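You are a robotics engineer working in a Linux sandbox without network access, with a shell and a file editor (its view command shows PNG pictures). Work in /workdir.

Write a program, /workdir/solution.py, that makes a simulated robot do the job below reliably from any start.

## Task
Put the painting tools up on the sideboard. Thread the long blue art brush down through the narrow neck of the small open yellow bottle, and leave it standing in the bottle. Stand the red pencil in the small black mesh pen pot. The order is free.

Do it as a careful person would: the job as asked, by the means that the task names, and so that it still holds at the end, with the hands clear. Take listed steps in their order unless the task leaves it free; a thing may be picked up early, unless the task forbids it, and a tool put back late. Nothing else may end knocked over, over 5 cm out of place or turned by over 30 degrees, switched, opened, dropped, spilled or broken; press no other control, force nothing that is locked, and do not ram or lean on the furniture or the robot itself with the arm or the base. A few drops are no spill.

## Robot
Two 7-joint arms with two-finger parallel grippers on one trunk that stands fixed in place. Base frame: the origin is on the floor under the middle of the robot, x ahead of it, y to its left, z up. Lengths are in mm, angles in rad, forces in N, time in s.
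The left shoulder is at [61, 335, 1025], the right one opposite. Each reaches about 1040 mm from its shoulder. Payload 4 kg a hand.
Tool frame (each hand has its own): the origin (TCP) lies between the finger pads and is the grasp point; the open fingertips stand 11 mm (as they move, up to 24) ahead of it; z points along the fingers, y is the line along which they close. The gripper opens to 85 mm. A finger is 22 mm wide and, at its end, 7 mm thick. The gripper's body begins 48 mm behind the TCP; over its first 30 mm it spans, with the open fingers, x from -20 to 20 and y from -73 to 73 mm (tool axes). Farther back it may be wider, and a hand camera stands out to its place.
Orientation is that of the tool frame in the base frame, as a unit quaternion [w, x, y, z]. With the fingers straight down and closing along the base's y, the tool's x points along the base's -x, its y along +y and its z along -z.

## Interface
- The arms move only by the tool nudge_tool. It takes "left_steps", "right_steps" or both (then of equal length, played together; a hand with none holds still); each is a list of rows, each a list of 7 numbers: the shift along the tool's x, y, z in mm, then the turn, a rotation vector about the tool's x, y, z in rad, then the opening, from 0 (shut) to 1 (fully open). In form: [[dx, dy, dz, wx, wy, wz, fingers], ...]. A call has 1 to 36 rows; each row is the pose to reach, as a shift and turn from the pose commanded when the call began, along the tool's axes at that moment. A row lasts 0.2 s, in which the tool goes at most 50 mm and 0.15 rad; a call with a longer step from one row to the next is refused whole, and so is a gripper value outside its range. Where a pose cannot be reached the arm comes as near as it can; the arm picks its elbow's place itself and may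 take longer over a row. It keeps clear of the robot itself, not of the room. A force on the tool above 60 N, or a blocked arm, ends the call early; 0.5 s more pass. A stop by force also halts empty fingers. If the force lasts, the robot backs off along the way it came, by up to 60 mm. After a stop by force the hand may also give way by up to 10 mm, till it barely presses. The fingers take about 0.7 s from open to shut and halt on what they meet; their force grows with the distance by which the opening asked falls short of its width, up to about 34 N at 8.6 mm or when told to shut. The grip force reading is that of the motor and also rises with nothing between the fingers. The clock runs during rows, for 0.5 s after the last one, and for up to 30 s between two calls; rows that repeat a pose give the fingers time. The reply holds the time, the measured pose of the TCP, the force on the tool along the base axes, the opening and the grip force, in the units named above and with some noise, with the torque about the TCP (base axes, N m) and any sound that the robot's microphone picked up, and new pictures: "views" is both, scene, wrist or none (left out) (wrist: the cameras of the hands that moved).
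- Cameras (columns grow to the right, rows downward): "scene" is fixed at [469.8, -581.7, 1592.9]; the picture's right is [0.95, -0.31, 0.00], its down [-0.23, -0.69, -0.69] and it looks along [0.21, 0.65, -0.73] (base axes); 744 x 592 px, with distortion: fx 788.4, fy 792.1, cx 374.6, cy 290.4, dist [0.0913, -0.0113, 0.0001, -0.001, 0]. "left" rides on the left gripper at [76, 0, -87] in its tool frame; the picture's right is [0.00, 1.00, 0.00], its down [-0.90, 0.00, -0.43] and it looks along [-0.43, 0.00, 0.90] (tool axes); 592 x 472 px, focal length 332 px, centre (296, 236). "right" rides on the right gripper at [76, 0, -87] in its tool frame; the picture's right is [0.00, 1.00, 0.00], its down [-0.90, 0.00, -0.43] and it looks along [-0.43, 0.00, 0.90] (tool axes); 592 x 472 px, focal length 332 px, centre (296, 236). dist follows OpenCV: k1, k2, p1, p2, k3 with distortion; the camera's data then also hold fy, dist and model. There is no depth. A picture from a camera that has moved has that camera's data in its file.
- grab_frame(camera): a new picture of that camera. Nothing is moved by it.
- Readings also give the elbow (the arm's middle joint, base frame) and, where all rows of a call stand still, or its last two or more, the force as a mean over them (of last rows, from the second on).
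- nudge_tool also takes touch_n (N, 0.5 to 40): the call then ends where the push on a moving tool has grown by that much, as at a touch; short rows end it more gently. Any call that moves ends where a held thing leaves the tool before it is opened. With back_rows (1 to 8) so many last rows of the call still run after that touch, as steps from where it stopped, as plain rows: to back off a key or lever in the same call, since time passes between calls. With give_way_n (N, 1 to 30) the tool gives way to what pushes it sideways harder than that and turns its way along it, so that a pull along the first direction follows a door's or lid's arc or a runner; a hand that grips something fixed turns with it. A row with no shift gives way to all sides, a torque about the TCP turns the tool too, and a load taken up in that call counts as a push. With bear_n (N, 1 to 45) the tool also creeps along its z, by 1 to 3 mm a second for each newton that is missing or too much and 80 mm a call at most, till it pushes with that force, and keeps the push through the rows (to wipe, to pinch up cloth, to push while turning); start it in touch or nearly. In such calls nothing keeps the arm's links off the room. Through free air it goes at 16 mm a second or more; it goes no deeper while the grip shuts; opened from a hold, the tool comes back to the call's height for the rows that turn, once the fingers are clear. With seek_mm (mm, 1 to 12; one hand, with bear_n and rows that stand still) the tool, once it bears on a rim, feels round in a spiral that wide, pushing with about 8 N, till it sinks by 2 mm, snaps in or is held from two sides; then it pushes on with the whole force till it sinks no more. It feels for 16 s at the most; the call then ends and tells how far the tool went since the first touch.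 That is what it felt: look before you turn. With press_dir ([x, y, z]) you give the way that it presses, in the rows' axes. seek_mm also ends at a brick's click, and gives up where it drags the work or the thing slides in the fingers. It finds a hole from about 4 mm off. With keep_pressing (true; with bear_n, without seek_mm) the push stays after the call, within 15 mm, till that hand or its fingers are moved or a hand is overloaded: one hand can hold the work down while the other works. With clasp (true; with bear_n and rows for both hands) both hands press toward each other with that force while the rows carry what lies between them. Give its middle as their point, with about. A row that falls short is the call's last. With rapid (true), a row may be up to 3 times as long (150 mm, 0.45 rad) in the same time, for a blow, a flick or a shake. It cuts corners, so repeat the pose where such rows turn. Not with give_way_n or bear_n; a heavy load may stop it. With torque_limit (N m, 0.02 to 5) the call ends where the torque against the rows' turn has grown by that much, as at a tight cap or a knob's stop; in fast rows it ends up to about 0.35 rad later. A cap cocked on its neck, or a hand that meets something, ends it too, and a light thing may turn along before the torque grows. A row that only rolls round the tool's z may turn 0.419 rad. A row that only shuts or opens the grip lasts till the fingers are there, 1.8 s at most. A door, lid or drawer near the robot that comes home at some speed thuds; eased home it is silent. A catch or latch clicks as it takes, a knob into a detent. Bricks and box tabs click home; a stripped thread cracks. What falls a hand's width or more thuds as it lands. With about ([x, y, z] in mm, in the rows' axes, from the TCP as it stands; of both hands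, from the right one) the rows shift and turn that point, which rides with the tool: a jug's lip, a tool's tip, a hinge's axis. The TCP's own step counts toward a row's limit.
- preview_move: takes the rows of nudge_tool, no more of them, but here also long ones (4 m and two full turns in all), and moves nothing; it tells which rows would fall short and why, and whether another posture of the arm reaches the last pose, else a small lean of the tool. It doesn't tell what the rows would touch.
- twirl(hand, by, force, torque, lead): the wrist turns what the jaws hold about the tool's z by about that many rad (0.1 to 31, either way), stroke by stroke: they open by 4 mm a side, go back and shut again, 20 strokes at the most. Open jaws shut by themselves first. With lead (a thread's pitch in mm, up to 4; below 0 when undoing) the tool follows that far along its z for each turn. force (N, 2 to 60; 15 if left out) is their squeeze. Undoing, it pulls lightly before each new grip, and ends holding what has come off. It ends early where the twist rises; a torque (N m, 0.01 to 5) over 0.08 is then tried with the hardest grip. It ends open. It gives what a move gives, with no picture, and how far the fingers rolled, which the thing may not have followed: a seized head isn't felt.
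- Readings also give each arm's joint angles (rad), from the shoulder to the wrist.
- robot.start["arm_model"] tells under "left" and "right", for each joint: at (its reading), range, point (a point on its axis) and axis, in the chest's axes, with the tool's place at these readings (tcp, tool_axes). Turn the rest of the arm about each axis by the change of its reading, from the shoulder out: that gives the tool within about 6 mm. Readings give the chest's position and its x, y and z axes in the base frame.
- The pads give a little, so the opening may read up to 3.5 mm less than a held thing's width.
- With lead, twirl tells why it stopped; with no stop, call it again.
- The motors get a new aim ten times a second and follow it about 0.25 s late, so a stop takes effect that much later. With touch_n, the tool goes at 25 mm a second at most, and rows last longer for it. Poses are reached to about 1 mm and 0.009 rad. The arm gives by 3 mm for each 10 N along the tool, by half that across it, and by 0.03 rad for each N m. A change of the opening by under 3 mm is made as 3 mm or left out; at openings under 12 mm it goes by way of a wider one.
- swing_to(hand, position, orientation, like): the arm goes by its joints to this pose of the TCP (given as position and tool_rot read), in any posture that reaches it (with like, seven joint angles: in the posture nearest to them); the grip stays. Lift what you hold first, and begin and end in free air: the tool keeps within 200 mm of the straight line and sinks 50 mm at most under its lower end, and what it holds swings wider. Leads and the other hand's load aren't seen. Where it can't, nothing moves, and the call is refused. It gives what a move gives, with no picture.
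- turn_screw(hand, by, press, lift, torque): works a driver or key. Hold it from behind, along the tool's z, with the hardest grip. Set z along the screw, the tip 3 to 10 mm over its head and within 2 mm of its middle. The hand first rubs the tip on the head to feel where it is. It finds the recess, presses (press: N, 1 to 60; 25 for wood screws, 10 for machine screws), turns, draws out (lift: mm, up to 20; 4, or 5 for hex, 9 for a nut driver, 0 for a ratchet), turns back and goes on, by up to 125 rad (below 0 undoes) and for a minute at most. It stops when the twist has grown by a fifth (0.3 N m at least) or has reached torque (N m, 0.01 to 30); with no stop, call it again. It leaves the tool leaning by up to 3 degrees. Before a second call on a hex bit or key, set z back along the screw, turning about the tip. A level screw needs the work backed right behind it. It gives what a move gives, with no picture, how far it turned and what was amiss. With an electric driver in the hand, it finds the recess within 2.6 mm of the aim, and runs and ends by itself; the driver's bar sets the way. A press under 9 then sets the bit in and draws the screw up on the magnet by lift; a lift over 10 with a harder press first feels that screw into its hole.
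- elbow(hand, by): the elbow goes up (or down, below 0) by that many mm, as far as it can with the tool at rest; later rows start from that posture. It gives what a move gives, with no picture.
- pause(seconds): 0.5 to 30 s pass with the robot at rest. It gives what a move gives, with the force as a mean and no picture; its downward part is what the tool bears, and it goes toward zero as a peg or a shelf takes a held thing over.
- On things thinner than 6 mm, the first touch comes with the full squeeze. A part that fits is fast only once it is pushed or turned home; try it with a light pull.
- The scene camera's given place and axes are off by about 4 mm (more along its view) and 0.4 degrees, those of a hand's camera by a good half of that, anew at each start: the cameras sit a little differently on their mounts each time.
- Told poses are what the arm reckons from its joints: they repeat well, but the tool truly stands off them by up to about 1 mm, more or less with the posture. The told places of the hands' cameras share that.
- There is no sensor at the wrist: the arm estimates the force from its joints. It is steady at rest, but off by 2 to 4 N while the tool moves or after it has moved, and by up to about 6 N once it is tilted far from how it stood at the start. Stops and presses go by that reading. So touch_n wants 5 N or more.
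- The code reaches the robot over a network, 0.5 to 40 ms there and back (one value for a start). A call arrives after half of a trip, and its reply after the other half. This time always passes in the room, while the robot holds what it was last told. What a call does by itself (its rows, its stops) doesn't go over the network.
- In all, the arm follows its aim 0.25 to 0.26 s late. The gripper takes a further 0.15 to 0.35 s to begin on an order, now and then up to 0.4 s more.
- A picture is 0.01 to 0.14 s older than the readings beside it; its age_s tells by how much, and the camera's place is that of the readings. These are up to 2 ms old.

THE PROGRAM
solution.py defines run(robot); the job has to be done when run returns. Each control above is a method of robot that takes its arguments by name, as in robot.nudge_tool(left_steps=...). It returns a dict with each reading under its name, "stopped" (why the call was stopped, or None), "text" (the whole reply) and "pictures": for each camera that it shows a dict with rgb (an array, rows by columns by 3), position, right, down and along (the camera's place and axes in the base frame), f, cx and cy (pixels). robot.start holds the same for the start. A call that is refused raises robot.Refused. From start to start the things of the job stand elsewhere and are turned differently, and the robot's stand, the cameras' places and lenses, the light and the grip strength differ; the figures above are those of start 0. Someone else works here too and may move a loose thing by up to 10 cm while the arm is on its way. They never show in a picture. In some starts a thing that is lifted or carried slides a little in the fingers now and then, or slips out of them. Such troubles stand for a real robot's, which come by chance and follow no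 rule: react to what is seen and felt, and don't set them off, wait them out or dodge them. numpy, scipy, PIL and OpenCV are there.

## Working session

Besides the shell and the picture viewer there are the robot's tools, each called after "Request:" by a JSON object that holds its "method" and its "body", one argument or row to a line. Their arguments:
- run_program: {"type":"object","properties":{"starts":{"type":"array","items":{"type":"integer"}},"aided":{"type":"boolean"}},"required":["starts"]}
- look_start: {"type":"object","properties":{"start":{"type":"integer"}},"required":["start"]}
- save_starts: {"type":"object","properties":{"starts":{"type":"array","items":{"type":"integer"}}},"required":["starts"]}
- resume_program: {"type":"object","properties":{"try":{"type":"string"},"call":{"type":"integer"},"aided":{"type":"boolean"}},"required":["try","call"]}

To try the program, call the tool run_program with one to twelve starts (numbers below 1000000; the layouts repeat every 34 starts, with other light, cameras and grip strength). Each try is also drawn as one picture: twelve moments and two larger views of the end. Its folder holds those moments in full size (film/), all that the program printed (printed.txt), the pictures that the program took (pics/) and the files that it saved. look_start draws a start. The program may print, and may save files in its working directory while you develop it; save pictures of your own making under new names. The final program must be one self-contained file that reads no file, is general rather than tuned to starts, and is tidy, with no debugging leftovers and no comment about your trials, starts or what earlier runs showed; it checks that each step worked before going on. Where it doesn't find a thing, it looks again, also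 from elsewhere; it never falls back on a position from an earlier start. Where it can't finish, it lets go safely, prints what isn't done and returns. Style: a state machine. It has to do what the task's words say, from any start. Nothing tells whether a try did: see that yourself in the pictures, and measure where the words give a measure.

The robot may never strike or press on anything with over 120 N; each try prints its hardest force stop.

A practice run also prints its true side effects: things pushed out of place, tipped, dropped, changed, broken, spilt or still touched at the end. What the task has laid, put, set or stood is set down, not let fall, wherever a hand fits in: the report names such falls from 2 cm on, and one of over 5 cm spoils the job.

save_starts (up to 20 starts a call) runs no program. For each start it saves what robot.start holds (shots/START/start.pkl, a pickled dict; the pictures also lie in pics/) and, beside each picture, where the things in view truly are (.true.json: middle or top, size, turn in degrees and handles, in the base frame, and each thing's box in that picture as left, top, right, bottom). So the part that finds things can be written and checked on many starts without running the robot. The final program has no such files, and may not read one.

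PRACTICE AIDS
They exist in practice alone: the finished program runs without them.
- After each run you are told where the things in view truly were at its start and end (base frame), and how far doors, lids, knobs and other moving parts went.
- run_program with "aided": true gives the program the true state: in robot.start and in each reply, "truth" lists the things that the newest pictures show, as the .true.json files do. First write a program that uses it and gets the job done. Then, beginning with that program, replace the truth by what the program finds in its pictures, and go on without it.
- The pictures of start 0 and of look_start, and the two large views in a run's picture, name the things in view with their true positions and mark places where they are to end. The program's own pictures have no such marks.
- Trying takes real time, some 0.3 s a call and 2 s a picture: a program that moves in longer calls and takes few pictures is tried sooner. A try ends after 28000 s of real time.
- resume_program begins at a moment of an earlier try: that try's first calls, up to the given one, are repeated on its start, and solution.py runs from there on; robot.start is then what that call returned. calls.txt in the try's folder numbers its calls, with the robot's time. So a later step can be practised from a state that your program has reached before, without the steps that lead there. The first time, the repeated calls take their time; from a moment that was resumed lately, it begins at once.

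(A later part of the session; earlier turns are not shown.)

```bash
cd /workdir; cat dev/p3_job.py; cat dev/p9_dev.py; cat dev/log.py dev/sum.py dev/build.sh
```

```text
# ---------------------------------------------------------------- the job

HOLD = 135.0            # from the foot to the pinch: the fingers then stay well above the rim
CLEAR = 35.0            # how high above the rims a rod is carried
SURE = 0.9              # the fit of a lying rod that shows whole


class Room:
    """The robot, and what its pictures have shown of the vessels."""

    def __init__(self, robot):
        self.robot = robot
        self.hands = [Hand(robot, "left"), Hand(robot, "right")]
        self.rims = {}          # vessel: middle of its rim
        self.filled = {}        # vessel: the rod that stands in it

    def other(self, hand):
        return self.hands[hand is self.hands[0]]

    def view(self, camera):
        return View(self.robot.grab_frame(camera=camera)["pictures"][camera])

    def look(self, *cameras):
        """Takes pictures and notes where they show the vessels; the nearest camera counts."""
        views = [self.view(camera) for camera in cameras]
        for vessel in (BOTTLE, POT):
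            seen = [(np.linalg.norm(found[0] - view.place), found[0]) for view in views
                    if (found := find_vessel(view, vessel)) and found[1] > 0.7]
            if seen:
                self.rims[vessel] = min(seen, key=lambda item: item[0])[1]
        return views

    def posts(self, but=None):
        """Upright cylinders round the vessels and the rods that stand in them."""
        posts = [(rim, vessel.radius) for vessel, rim in self.rims.items() if vessel is not but]
        posts += [(self.rims[vessel] + (rod.length + vessel.floor - vessel.height) * Z, 65.0)
                  for vessel, rod in self.filled.items() if vessel is not but]
        return posts


@dataclass
class Grasp:
    hand: Hand
    foot: int               # the end that will go down
    hold: float             # from that end to the pinch
    yaw: float

    def pose(self, lying):
        up = unit(lying.ends[1 - self.foot] - lying.ends[self.foot])
        yaw = self.yaw + wrap(np.arctan2(up[1], up[0]) - self.yaw)
        return self.hand.eased(Pose.aimed(yaw, 0.0, PINCH, lying.ends[self.foot] + self.hold * up))

    def above(self, lying, height):
        return self.hand.eased(self.pose(lying).shifted(height * Z))


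class Job:
    """Puts one rod into one vessel. Each state is a method that returns the next, or None."""

    MAX_SETBACKS = 8
    MAX_STEPS = 90

    def __init__(self, world, rod, vessel):
        self.world, self.rod, self.vessel = world, rod, vessel
        self.lying = None       # the rod on the sideboard
        self.grasp = None
        self.foot = None        # the held rod's foot, in tool axes
        self.up = None          # its direction from the foot, in tool axes
        self.yaw = None         # the way the hand points at the vessel
        self.eyes = None        # the two poses from which the other hand watches
        self.brought = False    # whether the rod has been over the vessel
        self.setbacks = 0
        self.done = False

    def run(self, state):
        for _ in range(self.MAX_STEPS):
            print(f"{self.rod.name}: {state.__name__}")
            try:
                state = state()
            except Setback as setback:
                print(f"{self.rod.name}: {setback}")
                self.setbacks += 1
                state = self.recover
            if state is None or self.setbacks > self.MAX_SETBACKS:
                break
        if not self.done:
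            self.give_up()

    @property
    def hand(self):
        return self.grasp.hand if self.grasp else self.world.hands[int(self.rim[1] < 0)]

    @property
    def watcher(self):
        return self.world.other(self.hand)

    @property
    def rim(self):
        return self.world.rims[self.vessel]

    # ---- finding

    def note_rod(self, views):
        seen = [lying for view in views if (lying := find_lying(view, self.rod))]
        if seen and (self.lying is None or max(s.fit for s in seen) > self.lying.fit):
            self.lying = max(seen, key=lambda lying: lying.fit)

    def found(self, fit):
        return self.lying is not None and self.lying.fit >= fit and self.vessel in self.world.rims

    def locate(self):
        self.lying = None
        self.note_rod(self.world.look("scene"))
        if not self.found(SURE):
            self.note_rod(self.world.look("left", "right"))
        return self.approach if self.found(SURE) else self.search

    def search(self):
        """Looks along the sideboard with each hand in turn."""
        for hand in self.world.hands:
            hand.rest()
        self.note_rod(self.world.look("scene", "left", "right"))
        for hand in self.world.hands:
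            for y, yaw in ((100.0, 0.0), (-50.0, -0.6), (450.0, 0.0)):
                if self.found(SURE):
                    break
                hand.move(Pose.aimed(hand.side * yaw, 0.7, PINCH,
                                     np.array([600.0, hand.side * y, TOP + 300.0])))
                self.note_rod(self.world.look(hand.name))
            hand.rest()
        if self.found(0.7):
            return self.approach
        raise Setback("cannot see the " + (self.vessel if self.lying else self.rod).name)

    # ---- picking up

    def grasps(self, lying, holds):
        """The grasps that the arms reach and that leave room round the hand, the best first."""
        posts, ranked = self.world.posts(), []
        for hand, foot, hold, turns in product(self.world.hands, (0, 1), holds, (-1, 0, 1)):
            up = lying.ends[1 - foot] - lying.ends[foot]
            grasp = Grasp(hand, foot, hold, np.arctan2(up[1], up[0]) + 2 * np.pi * turns)
            winding = abs(grasp.yaw - hand.bearing(lying.ends[foot] + hold * unit(up)))
            if winding > 3.3:
                continue
            pose = grasp.pose(lying)
            pitch, roll = np.abs(pose.axes[2, :2])
            free = min(room(p.hull(AJAR), posts) for p in (pose, grasp.above(lying, 130.0)))
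            if pitch < 0.27 and roll < 0.15 and free > 4.0:
                cost = (8 * pitch + 16 * roll + 1.8 * (foot != self.rod.foot) + max(22 - free, 0) / 6
                        + abs(hold - HOLD) / 30 + abs(hand.bearing(self.rim)) + 0.1 * winding)
                ranked.append((cost, grasp))
        return [grasp for _, grasp in sorted(ranked, key=lambda item: item[0])]

    def choose_grasp(self):
        """A grasp to work with, else any by which the rod can be laid somewhere better."""
        for holds in ((HOLD, HOLD - 12), np.arange(25.0, 160.0, 14.0)):
            for grasp in self.grasps(self.lying, holds)[:8]:
                if grasp.hand.can_follow([grasp.above(self.lying, 130.0), grasp.pose(self.lying)]):
                    self.fit_to_insert = len(holds) == 2
                    return grasp
        raise Setback("there is no way to take hold of it")

    def approach(self):
        """Hovers over the rod till two looks agree on where it lies."""
        for _ in range(4):
            self.grasp = self.choose_grasp()
            self.watcher.rest()
            hover = self.grasp.above(self.lying, 130.0)
            self.hand.asked = OPEN
            if min(room(p.hull(OPEN), self.world.posts()) for p in self.hand.pose.route([hover])) < 15:
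                self.hand.rest()
                self.hand.move(self.grasp.above(self.lying, 260.0))
            self.hand.move(hover)
            before = self.lying
            self.lying = find_lying(self.world.look(self.hand.name, "scene")[0], self.rod)
            if self.lying is None:
                raise Setback("it is not where it was")
            if self.lying.moved_from(before) < 20.0 and self.lying.fit > 0.8:
                return self.descend
        raise Setback("it does not show clearly")

    def descend(self):
        """Comes down round the rod, with a last look at it on the way."""
        hand, grasp = self.hand, self.grasp
        if room(grasp.pose(self.lying).hull(AJAR), self.world.posts()) < 0.0:
            return self.approach
        hand.asked = AJAR
        hand.move(grasp.above(self.lying, 45.0))
        seen = find_lying(self.world.look(hand.name, "scene")[0], self.rod)
        if seen and seen.fit >= SURE:
            moved, self.lying = seen.moved_from(self.lying) > 12.0, seen
        else:
            moved = seen is None or np.linalg.norm(np.cross(
                self.lying.ends - seen.ends[0], unit(seen.ends[1] - seen.ends[0])), axis=1).max() > 8.0
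        if moved or room(grasp.pose(self.lying).hull(AJAR), self.world.posts()) < 0.0:
            hand.move(hand.eased(hand.pose.shifted(85.0 * Z)))
            return self.approach
        return self.pinch

    def pinch(self):
        """Feels for the top with the fingertips and shuts them just above it."""
        hand, pose = self.hand, self.grasp.pose(self.lying)
        hand.move(pose.shifted(10.0 * Z), step=15.0)
        corners = np.array([(x, y, 23.0) for x in (-10, 10) for y in (-AJAR / 2 - 5, AJAR / 2 + 5)])
        for _ in range(2):
            if not hand.feel(pose.shifted(-12.0 * Z), 1.2):
                raise Setback("the fingers felt no top")
            if hand.pose.at(corners)[:, 2].min() < TOP + 2.5:
                break
        else:
            raise Setback("the fingers came down on something")
        rise = 1.5 - abs(pose.axes[2, 1]) * (AJAR - 8.0) / 2
        hand.move(hand.pose.shifted(max(rise, 0.5) * Z))
        hand.grip(SHUT)
        if not hand.holding:
            raise Setback("the fingers shut on nothing that fits")
        ends = hand.pose.local(self.lying.ends) * (1, 0, 1)
        self.foot = ends[self.grasp.foot]
        self.up = unit(ends[1 - self.grasp.foot] - self.foot)
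        return self.lift

    def carry_height(self):
        return TOP + max(vessel.height for vessel in self.world.rims) + CLEAR

    def lift(self):
        hand = self.hand
        hand.move(hand.eased(hand.pose.shifted(25.0 * Z)), step=10.0)
        hand.move(hand.eased(hand.pose.shifted((self.carry_height() - hand.pose.at(PINCH)[2]) * Z)))
        return self.carry if self.fit_to_insert else self.lay_down

    # ---- putting in

    def upright(self, foot_at, yaw, lean=0.0):
        """The pose in which the held rod stands on that point, leaning away from the hand."""
        pose = Pose.aimed(yaw, np.pi / 2, self.foot, foot_at)
        now, wanted = pose.axes @ self.up, np.cos(lean) * Z + np.sin(lean) * heading(yaw)
        axis = np.cross(now, wanted)
        return pose.turned(axis / max(np.linalg.norm(axis), 1e-9) * angle_between(now, wanted), self.foot)

    def standing_poses(self, yaw):
        """The hand's poses with the rod over the vessel, on its floor, and leant to its rim."""
        floor = self.rim - (self.vessel.height - self.vessel.floor) * Z
        return [self.upright(np.append(self.rim[:2], self.carry_height()), yaw),
                self.upright(floor, yaw), self.upright(floor, yaw, self.rod.lean)]

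    def carry(self):
        """Turns the rod upright, in the arm's own plane, and brings its foot over the vessel."""
        hand, posts = self.hand, self.world.posts(but=self.vessel)
        self.watcher.rest()
        bearing = hand.bearing(self.rim)
        if hand.pose.axes[2, 2] < -0.7:
            own = hand.bearing(hand.pose.place)
            if abs(own - hand.pose.yaw) > 0.7:
                hand.move(hand.eased(hand.pose.turned((own - hand.pose.yaw) * Z, PINCH)))
            hand.raise_elbow()
            hand.move(self.standing_poses(bearing)[0], about=self.foot)
        for inward in (0.3, 0.05, 0.55, -0.2, 0.8):
            self.yaw = bearing - hand.side * inward
            poses = self.standing_poses(self.yaw)
            if all(room(pose.hull(AJAR), posts) > 10.0 for pose in poses) and hand.can_follow(poses):
                hand.move(poses[0], about=self.foot)
                self.brought = True
                self.post_watcher(poses)
                return self.align
        raise Setback("there is no way to bring it to the " + self.vessel.name)

    def post_watcher(self, avoid):
        """Brings the other hand to the first of two poses from which it sees the rim."""
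        watcher, posts = self.watcher, self.world.posts()
        avoid = np.vstack([pose.hull(AJAR) for pose in avoid])
        for (distance, dip), turns in product(((310.0, 0.58), (350.0, 0.7), (400.0, 0.8)),
                                              ((1.65, 0.95), (1.45, 0.85), (1.9, 1.25))):
            aim = CAMERA + distance * np.array([-np.sin(0.27), 0.0, np.cos(0.27)])
            eyes = [Pose.aimed(self.yaw + self.hand.side * turn, np.pi / 2 - dip + 0.27, aim,
                               self.rim + 35.0 * Z) for turn in turns]
            high = eyes[0].shifted(max(TOP + 290.0 - eyes[0].place[2], 0.0) * Z)
            balls = np.vstack([pose.hull(OPEN) for pose in high.route(eyes)])
            if room(balls, posts) < 25.0 or gap(balls, avoid) < 25.0:
                continue
            postures = [watcher.posture(pose) for pose in (high, *eyes)]
            if all(posture is not None for posture in postures):
                watcher.swing(high, postures[0])
                if watcher.can_follow(eyes):
                    self.eyes = eyes
                    return
        raise Setback("there is no place from which to watch the " + self.vessel.name)

    def watch(self):
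        """Pictures from both eye poses, the newest last, and the rim that they agree on."""
        watcher = self.watcher
        self.eyes.sort(key=lambda eye: np.linalg.norm(eye.place - watcher.pose.place))
        views = []
        for eye in self.eyes:
            if np.linalg.norm(eye.place - watcher.pose.place) > 5.0:
                watcher.move(eye, about=eye.local(self.rim) if views else PINCH)
            views.append(self.world.view(watcher.name))
        rims = [find_vessel(view, self.vessel, near=self.rim) for view in views]
        if all(rims):
            rim, miss = nearest_point([(view.place, unit(found[0] - view.place))
                                       for view, found in zip(views, rims)])
            if miss < 0.2 * self.vessel.bore and abs(rim[2] - TOP - self.vessel.height) < 12.0:
                return views, rim
        return views, None

    def sight_held(self, views):
        """Where the held rod's paint ends below the fingers and the way down the rod, or None."""
        pose = self.hand.pose
        return find_raised(views, self.rod, pose.at(PINCH), -pose.axes @ self.up, 30.0)

    def align(self):
        """Measures rod and rim in the same pictures and sets the foot just over the opening."""
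        hand, depth = self.hand, self.vessel.height - self.vessel.floor
        for _ in range(6):
            views, rim = self.watch()
            if rim is None:
                self.world.look("scene", self.watcher.name)
                rim, seen = self.rim, None
            else:
                self.world.rims[self.vessel], seen = rim, self.sight_held(views)
            if np.linalg.norm((rim - hand.pose.at(self.foot))[:2]) > 35.0:
                hand.move(hand.pose.shifted((self.carry_height() - hand.pose.at(self.foot)[2]) * Z))
                return self.carry
            if seen is None:
                continue
            end, down = seen
            foot = end + self.rod.bare[self.grasp.foot] * down
            self.foot, self.up = hand.pose.local(foot), -down @ hand.pose.axes
            if (PINCH - self.foot) @ self.up < depth + 14.0 or angle_between(self.up, X) > 0.6:
                return self.lay_down
            error = foot - rim
            if (np.linalg.norm(error[:2]) < 0.13 * self.vessel.bore and error[2] < 25.0
                    and angle_between(down, -Z) < 0.03):
                return self.enter
            hand.move(self.upright(rim + 18.0 * Z, self.yaw), about=self.foot, step=12.0)
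        raise Setback("cannot line it up with the " + self.vessel.name)

    def enter(self):
        """Lowers the foot through the opening and checks that the rod runs through it."""
        hand = self.hand
        touched = hand.feel(self.upright(self.rim - 25.0 * Z, self.yaw), 3.0)
        if not touched:
            views, rim = self.watch()
            seen = self.sight_held(views)
            if rim is not None and seen is not None:
                end, down = seen
                miss = end + down * (rim[2] - end[2]) / down[2] - rim
                if np.linalg.norm(miss) < 0.5 * self.vessel.bore and angle_between(down, -Z) < 0.08:
                    return self.lower
        self.withdraw()
        return self.align

    def withdraw(self):
        hand = self.hand
        hand.move(hand.pose.shifted((self.rim[2] + CLEAR - hand.pose.at(self.foot)[2]) * Z), step=12.0)

    def lower(self):
        """Goes down till the foot is felt on the vessel's floor."""
        hand = self.hand
        floor = self.rim - (self.vessel.height - self.vessel.floor) * Z
        touched = (hand.feel(self.upright(floor + 12.0 * Z, self.yaw), 4.0)
                   or hand.feel(self.upright(floor - 12.0 * Z, self.yaw), 1.0))
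        if touched and hand.pose.at(self.foot)[2] < floor[2] + 30.0:
            return self.release
        self.withdraw()
        return self.align

    def release(self):
        """Leans the rod to the rim, lets go and draws back."""
        hand = self.hand
        hand.move(self.upright(hand.pose.at(self.foot) + (1.0 + 5.0 * self.rod.lean) * Z, self.yaw, self.rod.lean),
                  about=self.foot, step=8.0)
        hand.grip(16.0)
        hand.grip(AJAR)
        hand.move(hand.pose.shifted(-90.0 * hand.pose.axes[:, 2]), step=15.0)
        return self.verify

    def verify(self):
        """Checks that the rod stands by itself, with its foot on the vessel's floor."""
        rod, vessel = self.rod, self.vessel
        self.world.filled[vessel] = rod
        for _ in range(2):
            views, rim = self.watch()
            rim = self.rim if rim is None else rim
            seen = find_raised(views, rod, rim, Z, vessel.bore + 12.0)
            if seen is not None:
                end, up = seen
                foot = end - (rod.length - rod.bare[1 - self.grasp.foot]) * up - rim
                if (np.linalg.norm(foot[:2]) < vessel.radius + 8.0
                        and abs(foot[2] + vessel.height - vessel.floor) < 20.0):
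                    self.world.rims[vessel], self.done = rim, True
                    break
        for hand in (self.watcher, self.hand):
            hand.rest()
        if self.done:
            return None
        del self.world.filled[vessel]
        self.brought = False
        raise Setback("it is not standing in the " + vessel.name)

    # ---- setbacks

    def lay_down(self):
        raise Setback("todo")

    def recover(self):
        """Gets the hands clear and starts over from what they hold."""
        if self.grasp and self.hand.holding:
            return self.carry
        if self.grasp and self.hand.asked != OPEN:
            self.hand.grip(AJAR)
            self.hand.move(self.hand.eased(self.hand.pose.shifted(-70.0 * self.hand.pose.axes[:, 2])))
        if self.brought:
            return self.verify
        for hand in self.world.hands:
            hand.rest()
        return self.locate

    def give_up(self):
        print(f"Not done: the {self.rod.name} is not standing in the {self.vessel.name}.")


def run(robot):
    world = Room(robot)
    jobs = [Job(world, PENCIL, POT), Job(world, BRUSH, BOTTLE)]
    for job in jobs:
        job.run(job.locate)


# ---- DEV ONLY
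class Spy:
    def __init__(s, robot):
        s._r = robot; s.start = robot.start; s.Refused = robot.Refused; s.T = {}; s.n = 0
        s.log = open("trace.txt", "w")
        s.truth(robot.start)
    def truth(s, r):
        for t in r.get("truth") or []:
            if t["name"] in ("pencil", "art brush", "pen pot", "gum bottle"):
                v = (t["centre"], t.get("yaw"), t.get("tilt"), t.get("foot_top_z"))
                if s.T.get(t["name"]) != v: print("      TRUTH", t["name"], *v)
                s.T[t["name"]] = v
    def __getattr__(s, name):
        f = getattr(s._r, name)
        def call(**k):
            s.n += 1
            r = f(**k)
            if name == "preview_move":
                if "would fall short" in r["text"]: print("   ", s.n, "preview", r["text"][:200])
            elif name == "grab_frame": print("   ", s.n, "pic", k["camera"])
            else:
                for h in ("left", "right"):
                    if h + "_position" in r:
                        print("   ", s.n, name[:5], h, "t", r["t"], r[h + "_position"], "q", [round(q, 1) for q in r[h + "_joint angles"]], "el", [round(e) for e in r[h + "_elbow"]], "F", r[h + "_contact_force"], "o", r[h + "_opening"], (r["stopped"] or "")[:90], *[l for l in r["text"].split("\n") if "sound" in l or "heard" in l])
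            s.truth(r)
            return r
        return call
def _spy(name):
    f = globals()[name]
    def g(*a, **k):
        r = f(*a, **k); print("      ", name, r if not hasattr(r, "ends") else (r.ends[:, :2].round(1).tolist(), round(r.fit, 2))); return r
    globals()[name] = g
np.set_printoptions(precision=3, suppress=True, legacy="1.25")
for _n in ("find_raised", "find_lying", "nearest_point"): _spy(_n)
_run = run
def run(robot): _run(Spy(robot))
import re,sys,numpy as np
prev={}; lo=int(sys.argv[2]) if len(sys.argv)>2 else 0; hi=int(sys.argv[3]) if len(sys.argv)>3 else 9999; n=0; lt={}
for l in open(sys.argv[1]+'/printed.txt'):
    k=re.match(r'\s+(\d+) ',l)
    if k: n=int(k[1])
    m=re.match(r'\s+(\d+) \w+ (left|right) t \S+ (\[.*?\]).* o (\S+) (.*)',l)
    if m:
        p=np.array(eval(m[3])+[float(m[4])]); h=m[2]
        same=h in prev and np.abs(prev[h]-p).max()<1 and not (m[5].strip() and h in m[5]); prev[h]=p
        if same: continue
    t=re.match(r'\s+TRUTH (.*?) (\[.*?\])',l)
    if t:
        p=np.array(eval(t[2])); same=t[1] in lt and np.abs(lt[t[1]]-p).max()<1.5
        if same: continue
        lt[t[1]]=p
    if ' pic ' in l or not lo<=n<=hi: continue
    l=re.sub(r' F \[.*?\]','',l).replace('the force on the tool changed by as much','touch').replace('nudge ','').replace('.0,',',').replace('.0]',']')
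    print(re.sub(r'array|, (?=[-\d])',' ',re.sub(r'\s+',' ',l))[:190])
import sys,re,glob,numpy as np
for d in sys.argv[1:]:
    L=open(d+'/printed.txt').read().split('\n'); out=[]; el={'left':0,'right':0}; q5=0;T={}; n=0; moves=[]
    for l in L:
        k=re.match(r'\s+(\d+) ',l)
        if k: n=int(k[1])
        m=re.match(r'(pencil|art brush): (.*)',l)
        if m: out.append((m[2][:3] if ' ' not in m[2] else '<%d %s>'%(n,m[2])))
        elif l and not l.startswith(' '): out.append('!!'+l[:150])
        m=re.search(r'(left|right) t \S+ \[.*?\] q (\[.*?\]) el (\[.*?\])',l)
        if m:
            el[m[1]]=max(el[m[1]],abs(eval(m[3])[1])); q5=max(q5,abs(eval(m[2])[4]))
        m=re.match(r'\s+TRUTH (.*?) (\[.*?\]) (\S+) (\S+) (\[.*\])',l)
        if m:
            p=np.array(eval(m[2]))
            if m[1] in ('pen pot','gum bottle') and m[1] in T and np.abs(p-T[m[1]][0]).max()>2.5: out.append('{%d %s moved %s}'%(n,m[1],p-T[m[1]][0]))
            T[m[1]]=(p,m[4],m[5])
    print(d,' '.join(out)); print('     elbow',el,'q5',q5,{k:(v[1],v[2]) for k,v in T.items() if k in('pencil','art brush')})
#!/bin/bash
cd /workdir/dev; cat p0_head.py p1_see.py p2_arm.py p3_job.py "$@" > ../solution.py; python3 -m py_compile ../solution.py; rm -rf ../__pycache__
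```

```bash
cd /workdir; python3 dev/sum.py runs/005*; ls runs/005_start1 runs/005_start1/film
```

```text
runs/005_start1 loc app des pin lif car ali ent low rel ver <52 it is not standing in the pen pot> rec loc sea app <72 there is no way to take hold of it> rec loc sea app <92 there is no way to take hold of it> rec loc sea app <112 there is no way to take hold of it> rec loc sea app <132 there is no way to take hold of it> rec loc sea app <152 there is no way to take hold of it> rec loc sea app <172 there is no way to take hold of it> rec loc sea app <192 there is no way to take hold of it> rec loc sea app <212 there is no way to take hold of it> !!Not done: the pencil is not standing in the pen pot. loc app des pin lif car ali ent low rel ver
     elbow {'left': 392, 'right': 484} q5 1.6 {'pencil': ('59', '[802.0, 947.0]'), 'art brush': ('84', '[804.0, 1029.0]')}
runs/005_start18 loc app des pin lif car ali ent low rel ver loc app des app des pin lif car ali ent low rel ver
     elbow {'left': 337, 'right': 432} q5 1.4 {'pencil': ('54', '[803.0, 947.0]'), 'art brush': ('83', '[804.0, 1028.0]')}
runs/005_start26 loc app des pin lif car ali ent low rel ver loc app des pin lif car ali ent low rel ver
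     elbow {'left': 335, 'right': 667} q5 3.1 {'pencil': ('72', '[803.0, 968.0]'), 'art brush': ('84', '[804.0, 1029.0]')}
runs/005_start6 loc app des pin <13 the fingers shut on nothing that fits> rec loc app des pin lif car ali ent low rel {56 pen pot moved [3. 1. 0.]} ver loc app des pin lif car ali ent low rel ver
     elbow {'left': 336, 'right': 548} q5 1.7 {'pencil': ('56', '[802.0, 948.0]'), 'art brush': ('84', '[804.0, 1029.0]')}
runs/005_start1:
calls.txt
film
film.png
pics
printed.txt
solution.py
trace.txt

runs/005_start1/film:
00_0s.png
01_25s.png
02_62s.png
03_88s.png
04_116s.png
05_147s.png
06_184s.png
07_227s.png
08_281s.png
09_307s.png
10_329s.png
11_385s.png
```

```bash
cd /workdir; python3 dev/log.py runs/005_start1 25 75
```

```text
 26 left t 47.8 [582.8 -129.1 1004] q [1.2 0.7 0.5 2 -0.3 -0.6 -0.1] el [155 84 1353] o 85.3 
 nearest_point ( ([ 748.5  -218.481 898.056]) 0.8395149679231549) 
 nearest_point ( ([ 770.409 -216.173 944.878]) 0.5496127122184323) 
 find_raised ( ([ 770.409 -216.173 944.878]),  ([ 0.102 0.049 -0.994])) 
 28 right t 49.5 [731.1 -228.5 1056.2] q [-0.5 0.7 -0.5 2 0.6 -0.9 0] el [299 -456 1348] o 6.5 
 TRUTH pencil [751 -219 1005] -111.0 90 [919 1091] 
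 30 left t 52.0 [685.4 -37.1 1004.4] q [0.3 0.8 0.3 1.6 1.3 -1.1 -0.9] el [348 237 1317] o 85.3 
 nearest_point ( ([ 748.325 -218.131 898.717]) 0.5689310686046034) 
 nearest_point ( ([ 748.712 -217.748 929.985]) 0.6612752957348761) 
 find_raised ( ([ 748.712 -217.748 929.985]),  ([ 0.  0.001 -1. ])) 
pencil: enter 
 32 right t 55.8 [731.8 -228.7 1013.4] q [-0.4 0.8 -0.5 2 0.6 -1 0.1] el [330 -463 1319] o 6.5 
 TRUTH pencil [751 -219 962] -121.0 90 [876 1048] 
 34 left t 58.2 [582.6 -129.4 1003.9] q [1.4 0.7 0.7 2 -0.2 -0.6 -0.4] el [124 56 1338] o 85.3 
 nearest_point ( ([ 748.29  -217.647 898.957]) 0.8915094797217937) 
 nearest_point ( ([ 749.712 -217.192 888.833]) 1.121637929941388) 
 find_raised ( ([ 749.712 -217.192 888.833]),  ([ 0.007 0.003 -1. ])) 
pencil: lower 
 36 right t 61.8 [730.9 -229.1 960.6] q [-0.4 0.9 -0.5 2 0.6 -1.1 0.2] el [366 -470 1278] o 6.5 
 TRUTH pencil [750 -219 909] -120.0 90 [823 995] 
 37 right t 67.4 [730.9 -229 941.4] q [-0.4 1 -0.4 2 0.6 -1.1 0.2] el [378 -472 1261] o 6.5 stopped in row 25 (right hand): touch as was asked; the 
 TRUTH pencil [750 -219 890] -70.0 90 [804 976] 
pencil: release 
 38 right t 69.5 [772.5 -208.9 942.9] q [-0.3 0.8 -0.5 1.8 0.5 -0.5 0] el [346 -429 1317] o 6.5 
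 TRUTH pencil [776 -207 887] -154.0 72 [805 970] 
 39 right t 70.9 [772.4 -208.9 942.9] q [-0.3 0.8 -0.5 1.8 0.5 -0.5 0] el [346 -429 1317] o 16.0 
 TRUTH pencil [764 -212 874] -150.0 59 [802 947] 
 40 right t 72.2 [772.4 -208.9 942.9] q [-0.3 0.8 -0.5 1.8 0.5 -0.5 0] el [346 -429 1317] o 34.0 
 41 right t 74.1 [699.4 -244.3 981.5] q [-0.5 0.6 -0.6 2 0.6 -0.5 -0] el [277 -454 1363] o 34.0 
pencil: verify 
 43 left t 76.5 [686 -38.9 1004] q [0.4 0.8 0.4 1.6 1.2 -1.2 -0.9] el [344 205 1309] o 85.3 
 nearest_point ( ([ 749.605 -218.115 898.632]) 0.5945472817065389) 
 find_raised None 
 46 left t 79.0 [582.7 -128.7 1003.9] q [1.4 0.8 0.9 2 -0.1 -0.6 -0.5] el [105 37 1323] o 85.3 
 nearest_point ( ([ 749.706 -218.402 898.291]) 0.8097644564721945) 
 find_raised None 
 48 left t 80.6 [583 -128.1 1100.9] q [1.5 0.6 0.9 1.9 -0 -0.3 -0.4] el [83 101 1377] o 85.3 
 49 swing left t 85.3 [449.8 335.6 1099.5] q [-0 -0.2 0 2 -0 0.7 0.1] el [-29 334 1436] o 85.3 
 50 right t 87.5 [700.6 -243.6 1099.2] q [-0.8 0.5 -1 1.9 0.8 -0.1 -0.3] el [204 -483 1389] o 34.0 
 51 right t 90.2 [700.4 -243.3 1100.1] q [-0.8 0.5 -1 1.9 0.8 -0.1 -0.3] el [203 -484 1389] o 84.7 
 52 swing right t 93.5 [450 -334.7 1099.7] q [-0 -0.2 -0 2 -0 0.7 0] el [-29 -331 1436] o 84.7 
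pencil: it is not standing in the pen pot 
pencil: recover 
pencil: locate 
 find_lying ([[704.4 -224.8], [850.1 -316.2]] 0.71) 
 find_lying None 
 find_lying ([[721.9 -238.3], [877.2 -164.3]] 0.81) 
pencil: search 
 find_lying ([[711.7 -229.5], [857.5 -320.8]] 0.71) 
 find_lying None 
 find_lying ([[722.2 -238.4], [877.4 -164.3]] 0.83) 
 59 left t 97.7 [588.2 99.4 1114.1] q [0.3 0.3 -0.4 1.6 0.7 0.9 -1] el [166 303 1431] o 85.3 
 find_lying ([[867.3 -301.1], [710.9 -229.4]] 0.65) 
 61 left t 99.8 [589.4 -42 1115.8] q [0.2 0.4 -0.7 1.4 0.5 0.7 -0.4] el [228 309 1410] o 85.3 
 find_lying ([[901.2 -254.1], [730.1 -236.2]] 0.72) 
 63 left t 104.0 [589.2 450.7 1114.2] q [-1 0.2 -0.7 1.7 -0.1 0.6 0.4] el [94 392 1440] o 85.3 
 find_lying None 
 65 swing left t 107.4 [449.9 335.2 1099.8] q [-0 -0.2 -0 2 -0 0.7 0] el [-30 332 1436] o 85.3 
 66 right t 109.9 [586 -98.8 1115.1] q [0.3 0.3 -0.4 1.6 0.7 0.9 -1] el [165 -306 1432] o 84.7 
 find_lying ([[909.8 -234.7], [737.9 -240.2]] 0.77) 
 68 right t 112.3 [589.6 41.3 1116.2] q [0.2 0.4 -0.7 1.4 0.5 0.7 -0.4] el [226 -310 1411] o 84.7 
 find_lying None 
 70 right t 116.3 [588.7 -450 1115.2] q [-0.9 0.2 -0.7 1.7 -0.2 0.6 0.4] el [95 -386 1440] o 84.7 
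 find_lying ([[754.9 -205], [881.4 -88.5]] 0.69) 
 72 swing right t 119.7 [449.4 -334.6 1100.1] q [-0 -0.2 0 2 -0 0.7 0] el [-30 -333 1436] o 84.7 
pencil: approach 
pencil: there is no way to take hold of it 
pencil: recover 
pencil: locate 
 find_lying ([[856.7 -320.3], [711 -228.9]] 0.72) 
 find_lying None 
 find_lying ([[721.2 -239], [876.5 -165.1]] 0.85) 
pencil: search 
```

View /workdir/runs/005_start1/film.png

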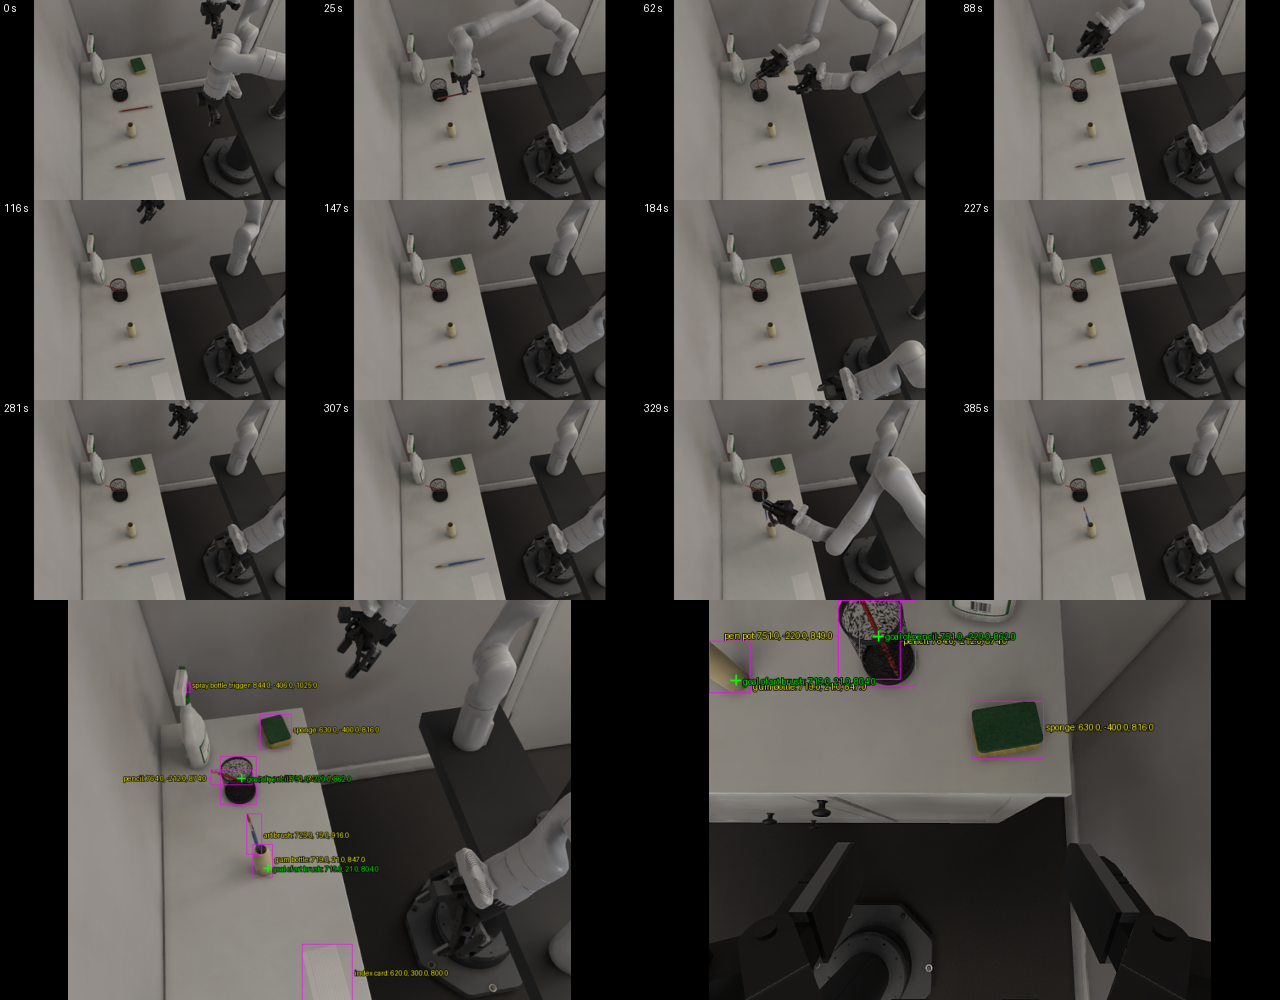

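```bash
cd /workdir; ls runs/005_start1/pics | head -60; sed -n 36,50p runs/005_start1/calls.txt | cut -c1-150; cat dev/util.py dev/mont.py
```

```text
000_left.json
000_left.png
000_right.json
000_right.png
000_scene.json
000_scene.png
001_scene.json
001_scene.png
006_right.json
006_right.png
007_scene.json
007_scene.png
009_right.json
009_right.png
010_scene.json
010_scene.png
031_left.json
031_left.png
033_left.json
033_left.png
036_left.json
036_left.png
038_left.json
038_left.png
041_left.json
041_left.png
043_left.json
043_left.png
053_left.json
053_left.png
055_left.json
055_left.png
056_left.json
056_left.png
058_left.json
058_left.png
067_scene.json
067_scene.png
068_left.json
068_left.png
069_right.json
069_right.png
070_scene.json
070_scene.png
071_left.json
071_left.png
072_right.json
072_right.png
074_left.json
074_left.png
077_left.json
077_left.png
079_left.json
079_left.png
083_right.json
083_right.png
085_right.json
085_right.png
088_right.json
088_right.png
36 61.8 s nudge_tool
37 67.4 s nudge_tool
38 69.5 s nudge_tool
39 70.9 s nudge_tool
40 72.2 s nudge_tool
41 74.1 s nudge_tool
42 74.1 s grab_frame
43 76.5 s nudge_tool
44 76.5 s grab_frame
45 76.8 s grab_frame
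46 79.0 s nudge_tool
47 79.0 s grab_frame
48 80.6 s nudge_tool
49 85.3 s swing_to
50 87.5 s nudge_tool
import pickle, json, cv2, numpy as np
def load(s): return pickle.load(open(f'/workdir/shots/{s}/start.pkl','rb'))
def truth(s):
    T={}
    for c in ['scene','left','right']:
        for t in json.load(open(f'/workdir/shots/{s}/pics/000_{c}.true.json'))['things']: T.setdefault(t['name'],t)
    return T
def proj(p,P):
    P=np.asarray(P,float)-np.asarray(p['position'])
    x=P@np.asarray(p['right']); y=P@np.asarray(p['down']); z=P@np.asarray(p['along'])
    x=x/z;y=y/z
    if 'dist' in p:
        k1,k2,p1,p2,k3=p['dist']; r2=x*x+y*y; g=1+k1*r2+k2*r2*r2+k3*r2**3
        x,y=x*g+2*p1*x*y+p2*(r2+2*x*x), y*g+p1*(r2+2*y*y)+2*p2*x*y
    return np.stack([p['cx']+p['f']*x,p['cy']+p.get('fy',p['f'])*y],-1)
def ortho(p,z,x0=450,x1=1000,y0=-700,y1=800,s=1.0):
    X,Y=np.meshgrid(np.arange(x1,x0,-s),np.arange(y1,y0,-s),indexing='ij')
    uv=proj(p,np.stack([X,Y,np.full_like(X,z,dtype=float)],-1)).astype(np.float32)
    return cv2.remap(np.ascontiguousarray(p['rgb']),uv[...,0],uv[...,1],cv2.INTER_LINEAR)
def pic(path):
    p=json.load(open(path+'.json')); p['rgb']=cv2.imread(path+'.png')[...,::-1].copy()
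    for k in ('position','right','down','along'): p[k]=np.array(p[k])
    return p
def flat(p,o,u,v,nu,nv,s):
    U,V=np.meshgrid(np.arange(nu[0],nu[1],s),np.arange(nv[0],nv[1],s))
    uv=proj(p,np.array(o)+U[...,None]*np.array(u)+V[...,None]*np.array(v)).astype(np.float32)
    im=cv2.remap(p['rgb'],uv[...,0],uv[...,1],cv2.INTER_CUBIC)[...,::-1].copy()
    im=np.clip(im*1.4,0,255).astype(np.uint8)
    for x in range(int(np.ceil(nu[0]/10))*10,nu[1],10):
        c=int((x-nu[0])/s); cv2.line(im,(c,0),(c,8),(0,0,255),1)
        if x%20==0: cv2.putText(im,str(x),(c-10,20),0,0.35,(0,0,255))
    for x in range(int(np.ceil(nv[0]/10))*10,nv[1],10):
        c=int((x-nv[0])/s); cv2.line(im,(0,c),(8,c),(0,0,255),1)
        if x%20==0: cv2.putText(im,str(x),(10,c+4),0,0.35,(0,0,255))
    return im
def stack(rows):
    rows=[np.hstack([np.pad(i,((0,max(j.shape[0] for j in r)-i.shape[0]),(0,2),(0,0))) for i in r]) for r in rows]
    w=max(r.shape[1] for r in rows); return np.vstack([np.pad(r,((0,2),(0,w-r.shape[1]),(0,0))) for r in rows])
import sys,cv2,numpy as np
out,cols,sc=sys.argv[1],int(sys.argv[2]),float(sys.argv[3]); ims=[]
for f in sys.argv[4:]:
    im=cv2.imread(f); im=cv2.resize(im,(int(592*sc),int(472*sc)),interpolation=cv2.INTER_AREA if sc<1 else cv2.INTER_CUBIC)
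    im=np.clip(im.astype(float)*1.35,0,255).astype(np.uint8)
    cv2.putText(im,f.split('/')[-1][:-4],(4,14),0,0.5,(0,255,255),1); ims.append(im)
while len(ims)%cols: ims.append(ims[0]*0)
cv2.imwrite(out,np.vstack([np.hstack(ims[i:i+cols]) for i in range(0,len(ims),cols)]))
```

```bash
cd /workdir; python3 dev/mont.py dev/o.png 2 1 runs/005_start1/pics/053_left.png runs/005_start1/pics/055_left.png runs/005_start1/pics/041_left.png runs/005_start1/pics/043_left.png
```

```text
(no output)
```

View /workdir/dev/o.png

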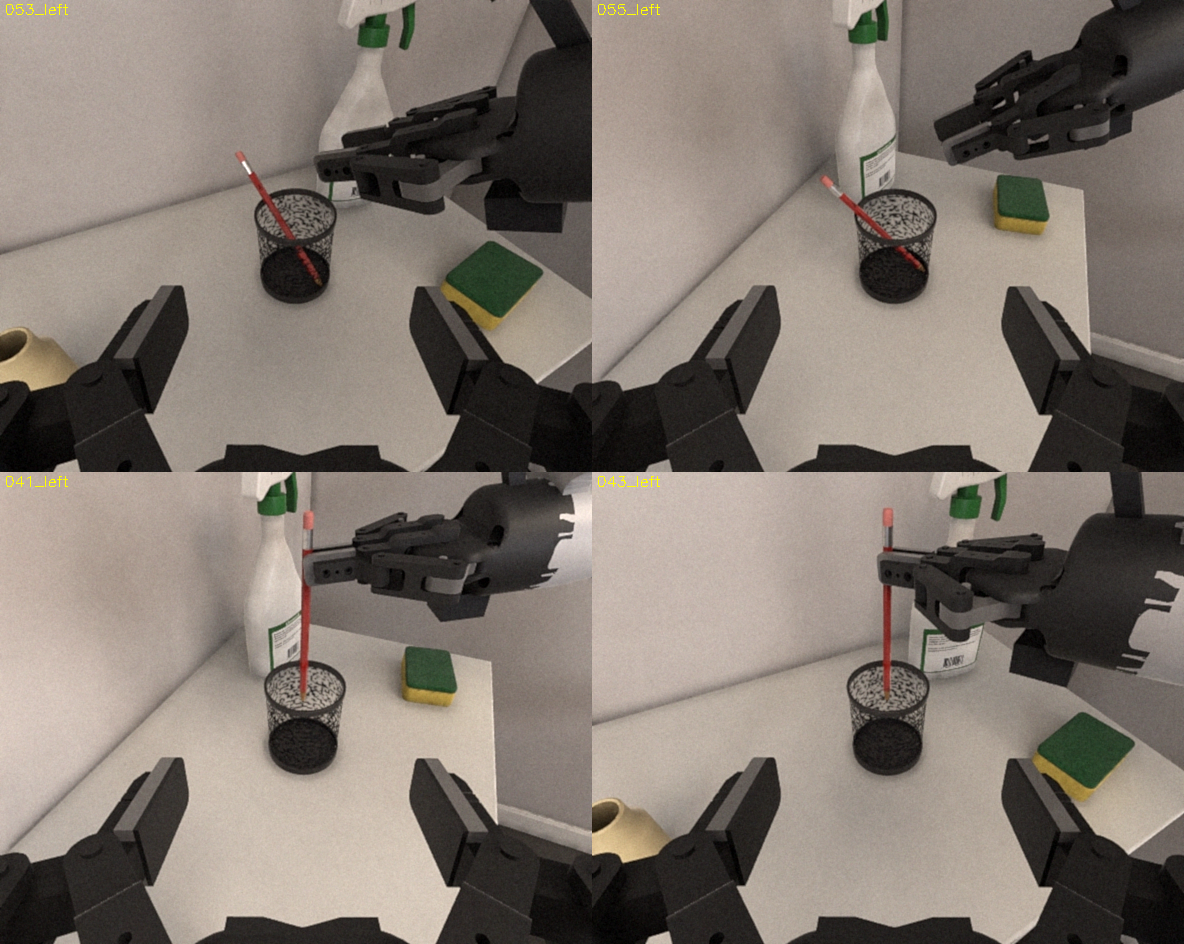

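```bash
cd /workdir; python3 dev/log.py runs/005_start6 0 26; echo; python3 dev/log.py runs/005_start18 50 72
```

```text
 TRUTH pencil [680 -220 804] 0.0 0 [800 808] 
 TRUTH pen pot [750 -320 849] 0.0 0 [800 898] 
 TRUTH art brush [700 70 805] 0.0 0 [800 810] 
 TRUTH gum bottle [720 -80 847] 0.0 0 [800 894] 
pencil: locate 
 find_lying ([[587.3 -227.8], [759.3 -228.3]] 0.98) 
pencil: approach 
 3 swing left t 8.5 [450 335.6 1100.1] q [-0.1 -0.2 -0 2 -0 0.7 0.1] el [-29 329 1436] o 85.3 
 3 swing right t 8.5 [435.8 -323.4 1125.7] q [-0.9 0.6 -1.6 1.4 0.6 1.7 2.5] el [185 -505 1387] o 85.3 
 4 right t 10.9 [624.2 -227.5 953.9] q [-0.3 1 -1.2 1.1 0.9 1.5 2.4] el [388 -435 1267] o 85.3 
 find_lying ([[594.6 -220.3], [766.6 -219.6]] 0.99) 
pencil: descend 
 7 right t 13.4 [631.5 -220 869.3] q [-0.3 1.1 -1.1 1.2 0.9 1.4 2.4] el [410 -438 1232] o 34.6 
 find_lying ([[594.5 -220.4], [766.5 -219.7]] 0.96) 
pencil: pinch 
 10 right t 15.1 [631.3 -220.5 833.8] q [-0.3 1.1 -1.1 1.2 1 1.3 2.4] el [420 -440 1214] o 34.6 
 TRUTH pencil [730 -239 804] 0.0 0 [800 808] 
 11 right t 18.5 [632.2 -220.2 823.1] q [-0.3 1.1 -1.1 1.3 1 1.3 2.4] el [422 -440 1209] o 34.6 stopped in row 14 (right hand): touch as was asked; the 
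 12 right t 19.4 [631.9 -220.2 824.7] q [-0.3 1.1 -1.1 1.3 1 1.3 2.3] el [421 -440 1211] o 34.6 
 13 right t 20.7 [631.9 -220.2 824.7] q [-0.3 1.1 -1.1 1.3 1 1.3 2.3] el [421 -440 1211] o 0.0 
pencil: the fingers shut on nothing that fits 
pencil: recover 
 14 right t 22.2 [631.9 -220.2 824.7] q [-0.3 1.1 -1.1 1.3 1 1.3 2.3] el [421 -440 1211] o 33.8 
 15 right t 23.3 [631.5 -220.1 895.1] q [-0.3 1 -1.1 1.2 0.9 1.4 2.4] el [404 -433 1245] o 33.8 
 16 right t 25.2 [632.1 -220 1099.9] q [-0.1 0.9 -1.1 0.6 0.8 1.9 2.6] el [376 -368 1300] o 33.8 
 17 right t 26.9 [632.1 -220 1099.2] q [-0.1 0.9 -1.1 0.6 0.8 1.9 2.6] el [376 -368 1300] o 85.0 
 18 swing right t 35.1 [449.6 -333.7 1100.3] q [-0 -0.2 0 2 -0 0.7 0] el [-29 -333 1436] o 85.0 
pencil: locate 
 find_lying ([[637.3 -247], [809.3 -248.1]] 0.99) 
pencil: approach 
 21 right t 40.7 [610.2 -276.8 999.6] q [0.1 0.7 0.1 1 -0.2 1.5 2.2] el [331 -321 1347] o 85.0 
 22 right t 43.4 [674.3 -247.7 955] q [0.1 0.8 -0.1 0.9 0.1 1.4 3] el [369 -305 1309] o 85.0 
 find_lying ([[645.3 -239.4], [817.3 -239.5]] 0.98) 
pencil: descend 
 25 right t 45.3 [682.3 -239.3 868.6] q [0.1 0.9 -0.1 1 0 1.2 3] el [390 -296 1284] o 34.6 

 51 left t 92.0 [718.4 266.8 952.4] q [0.1 1 0 0.6 -0 1.6 -0.1] el [407 303 1261] o 85.2 
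 find_lying ([[590.2 271.5], [815.2 271.5]] 0.99) 
art brush: descend 
 54 left t 94.0 [724.3 272 870] q [0.1 1 0 0.7 -0 1.4 -0.1] el [419 305 1243] o 34.0 
 TRUTH art brush [665 229 805] -3.0 0 [800 810] 
 find_lying ([[555.8 238.2], [780.3 224.2]] 0.7) 
 57 left t 95.8 [724.1 272 955.2] q [0.1 1 0 0.5 -0 1.6 -0.1] el [412 305 1254] o 34.0 
art brush: approach 
 59 left t 97.3 [725.2 271 953.6] q [0.1 1 0 0.5 -0 1.6 -0.1] el [412 305 1254] o 85.2 
 find_lying ([[555.4 237.3], [780 224.2]] 0.99) 
 63 left t 98.9 [690.7 229 953.9] q [0.2 0.9 -0 0.8 0 1.5 -0.1] el [382 285 1292] o 85.2 
 find_lying ([[555.9 235.9], [780.6 224.2]] 0.99) 
art brush: descend 
 66 left t 101.3 [690.2 229.8 869.2] q [0.2 0.9 -0 0.9 0 1.3 -0.1] el [396 283 1274] o 33.6 
 find_lying ([[555.8 235.2], [780.5 224]] 0.98) 
art brush: pinch 
 69 left t 103.2 [690.5 228.2 833.2] q [0.2 1 -0 1 0 1.2 -0.1] el [405 281 1261] o 33.6 
 70 left t 106.7 [691.3 227.9 823.3] q [0.2 1 -0 1 0 1.2 -0.1] el [407 282 1257] o 33.6 stopped in row 15 (left hand): touch as was asked; the 
 71 left t 107.6 [690.4 228.2 824.3] q [0.2 1 -0 1 0 1.2 -0.1] el [406 283 1259] o 33.6 
 72 left t 109.2 [690.4 228.2 824.4] q [0.2 1 -0 1 0 1.2 -0.1] el [406 283 1259] o 9.2 
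art brush: lift 
```

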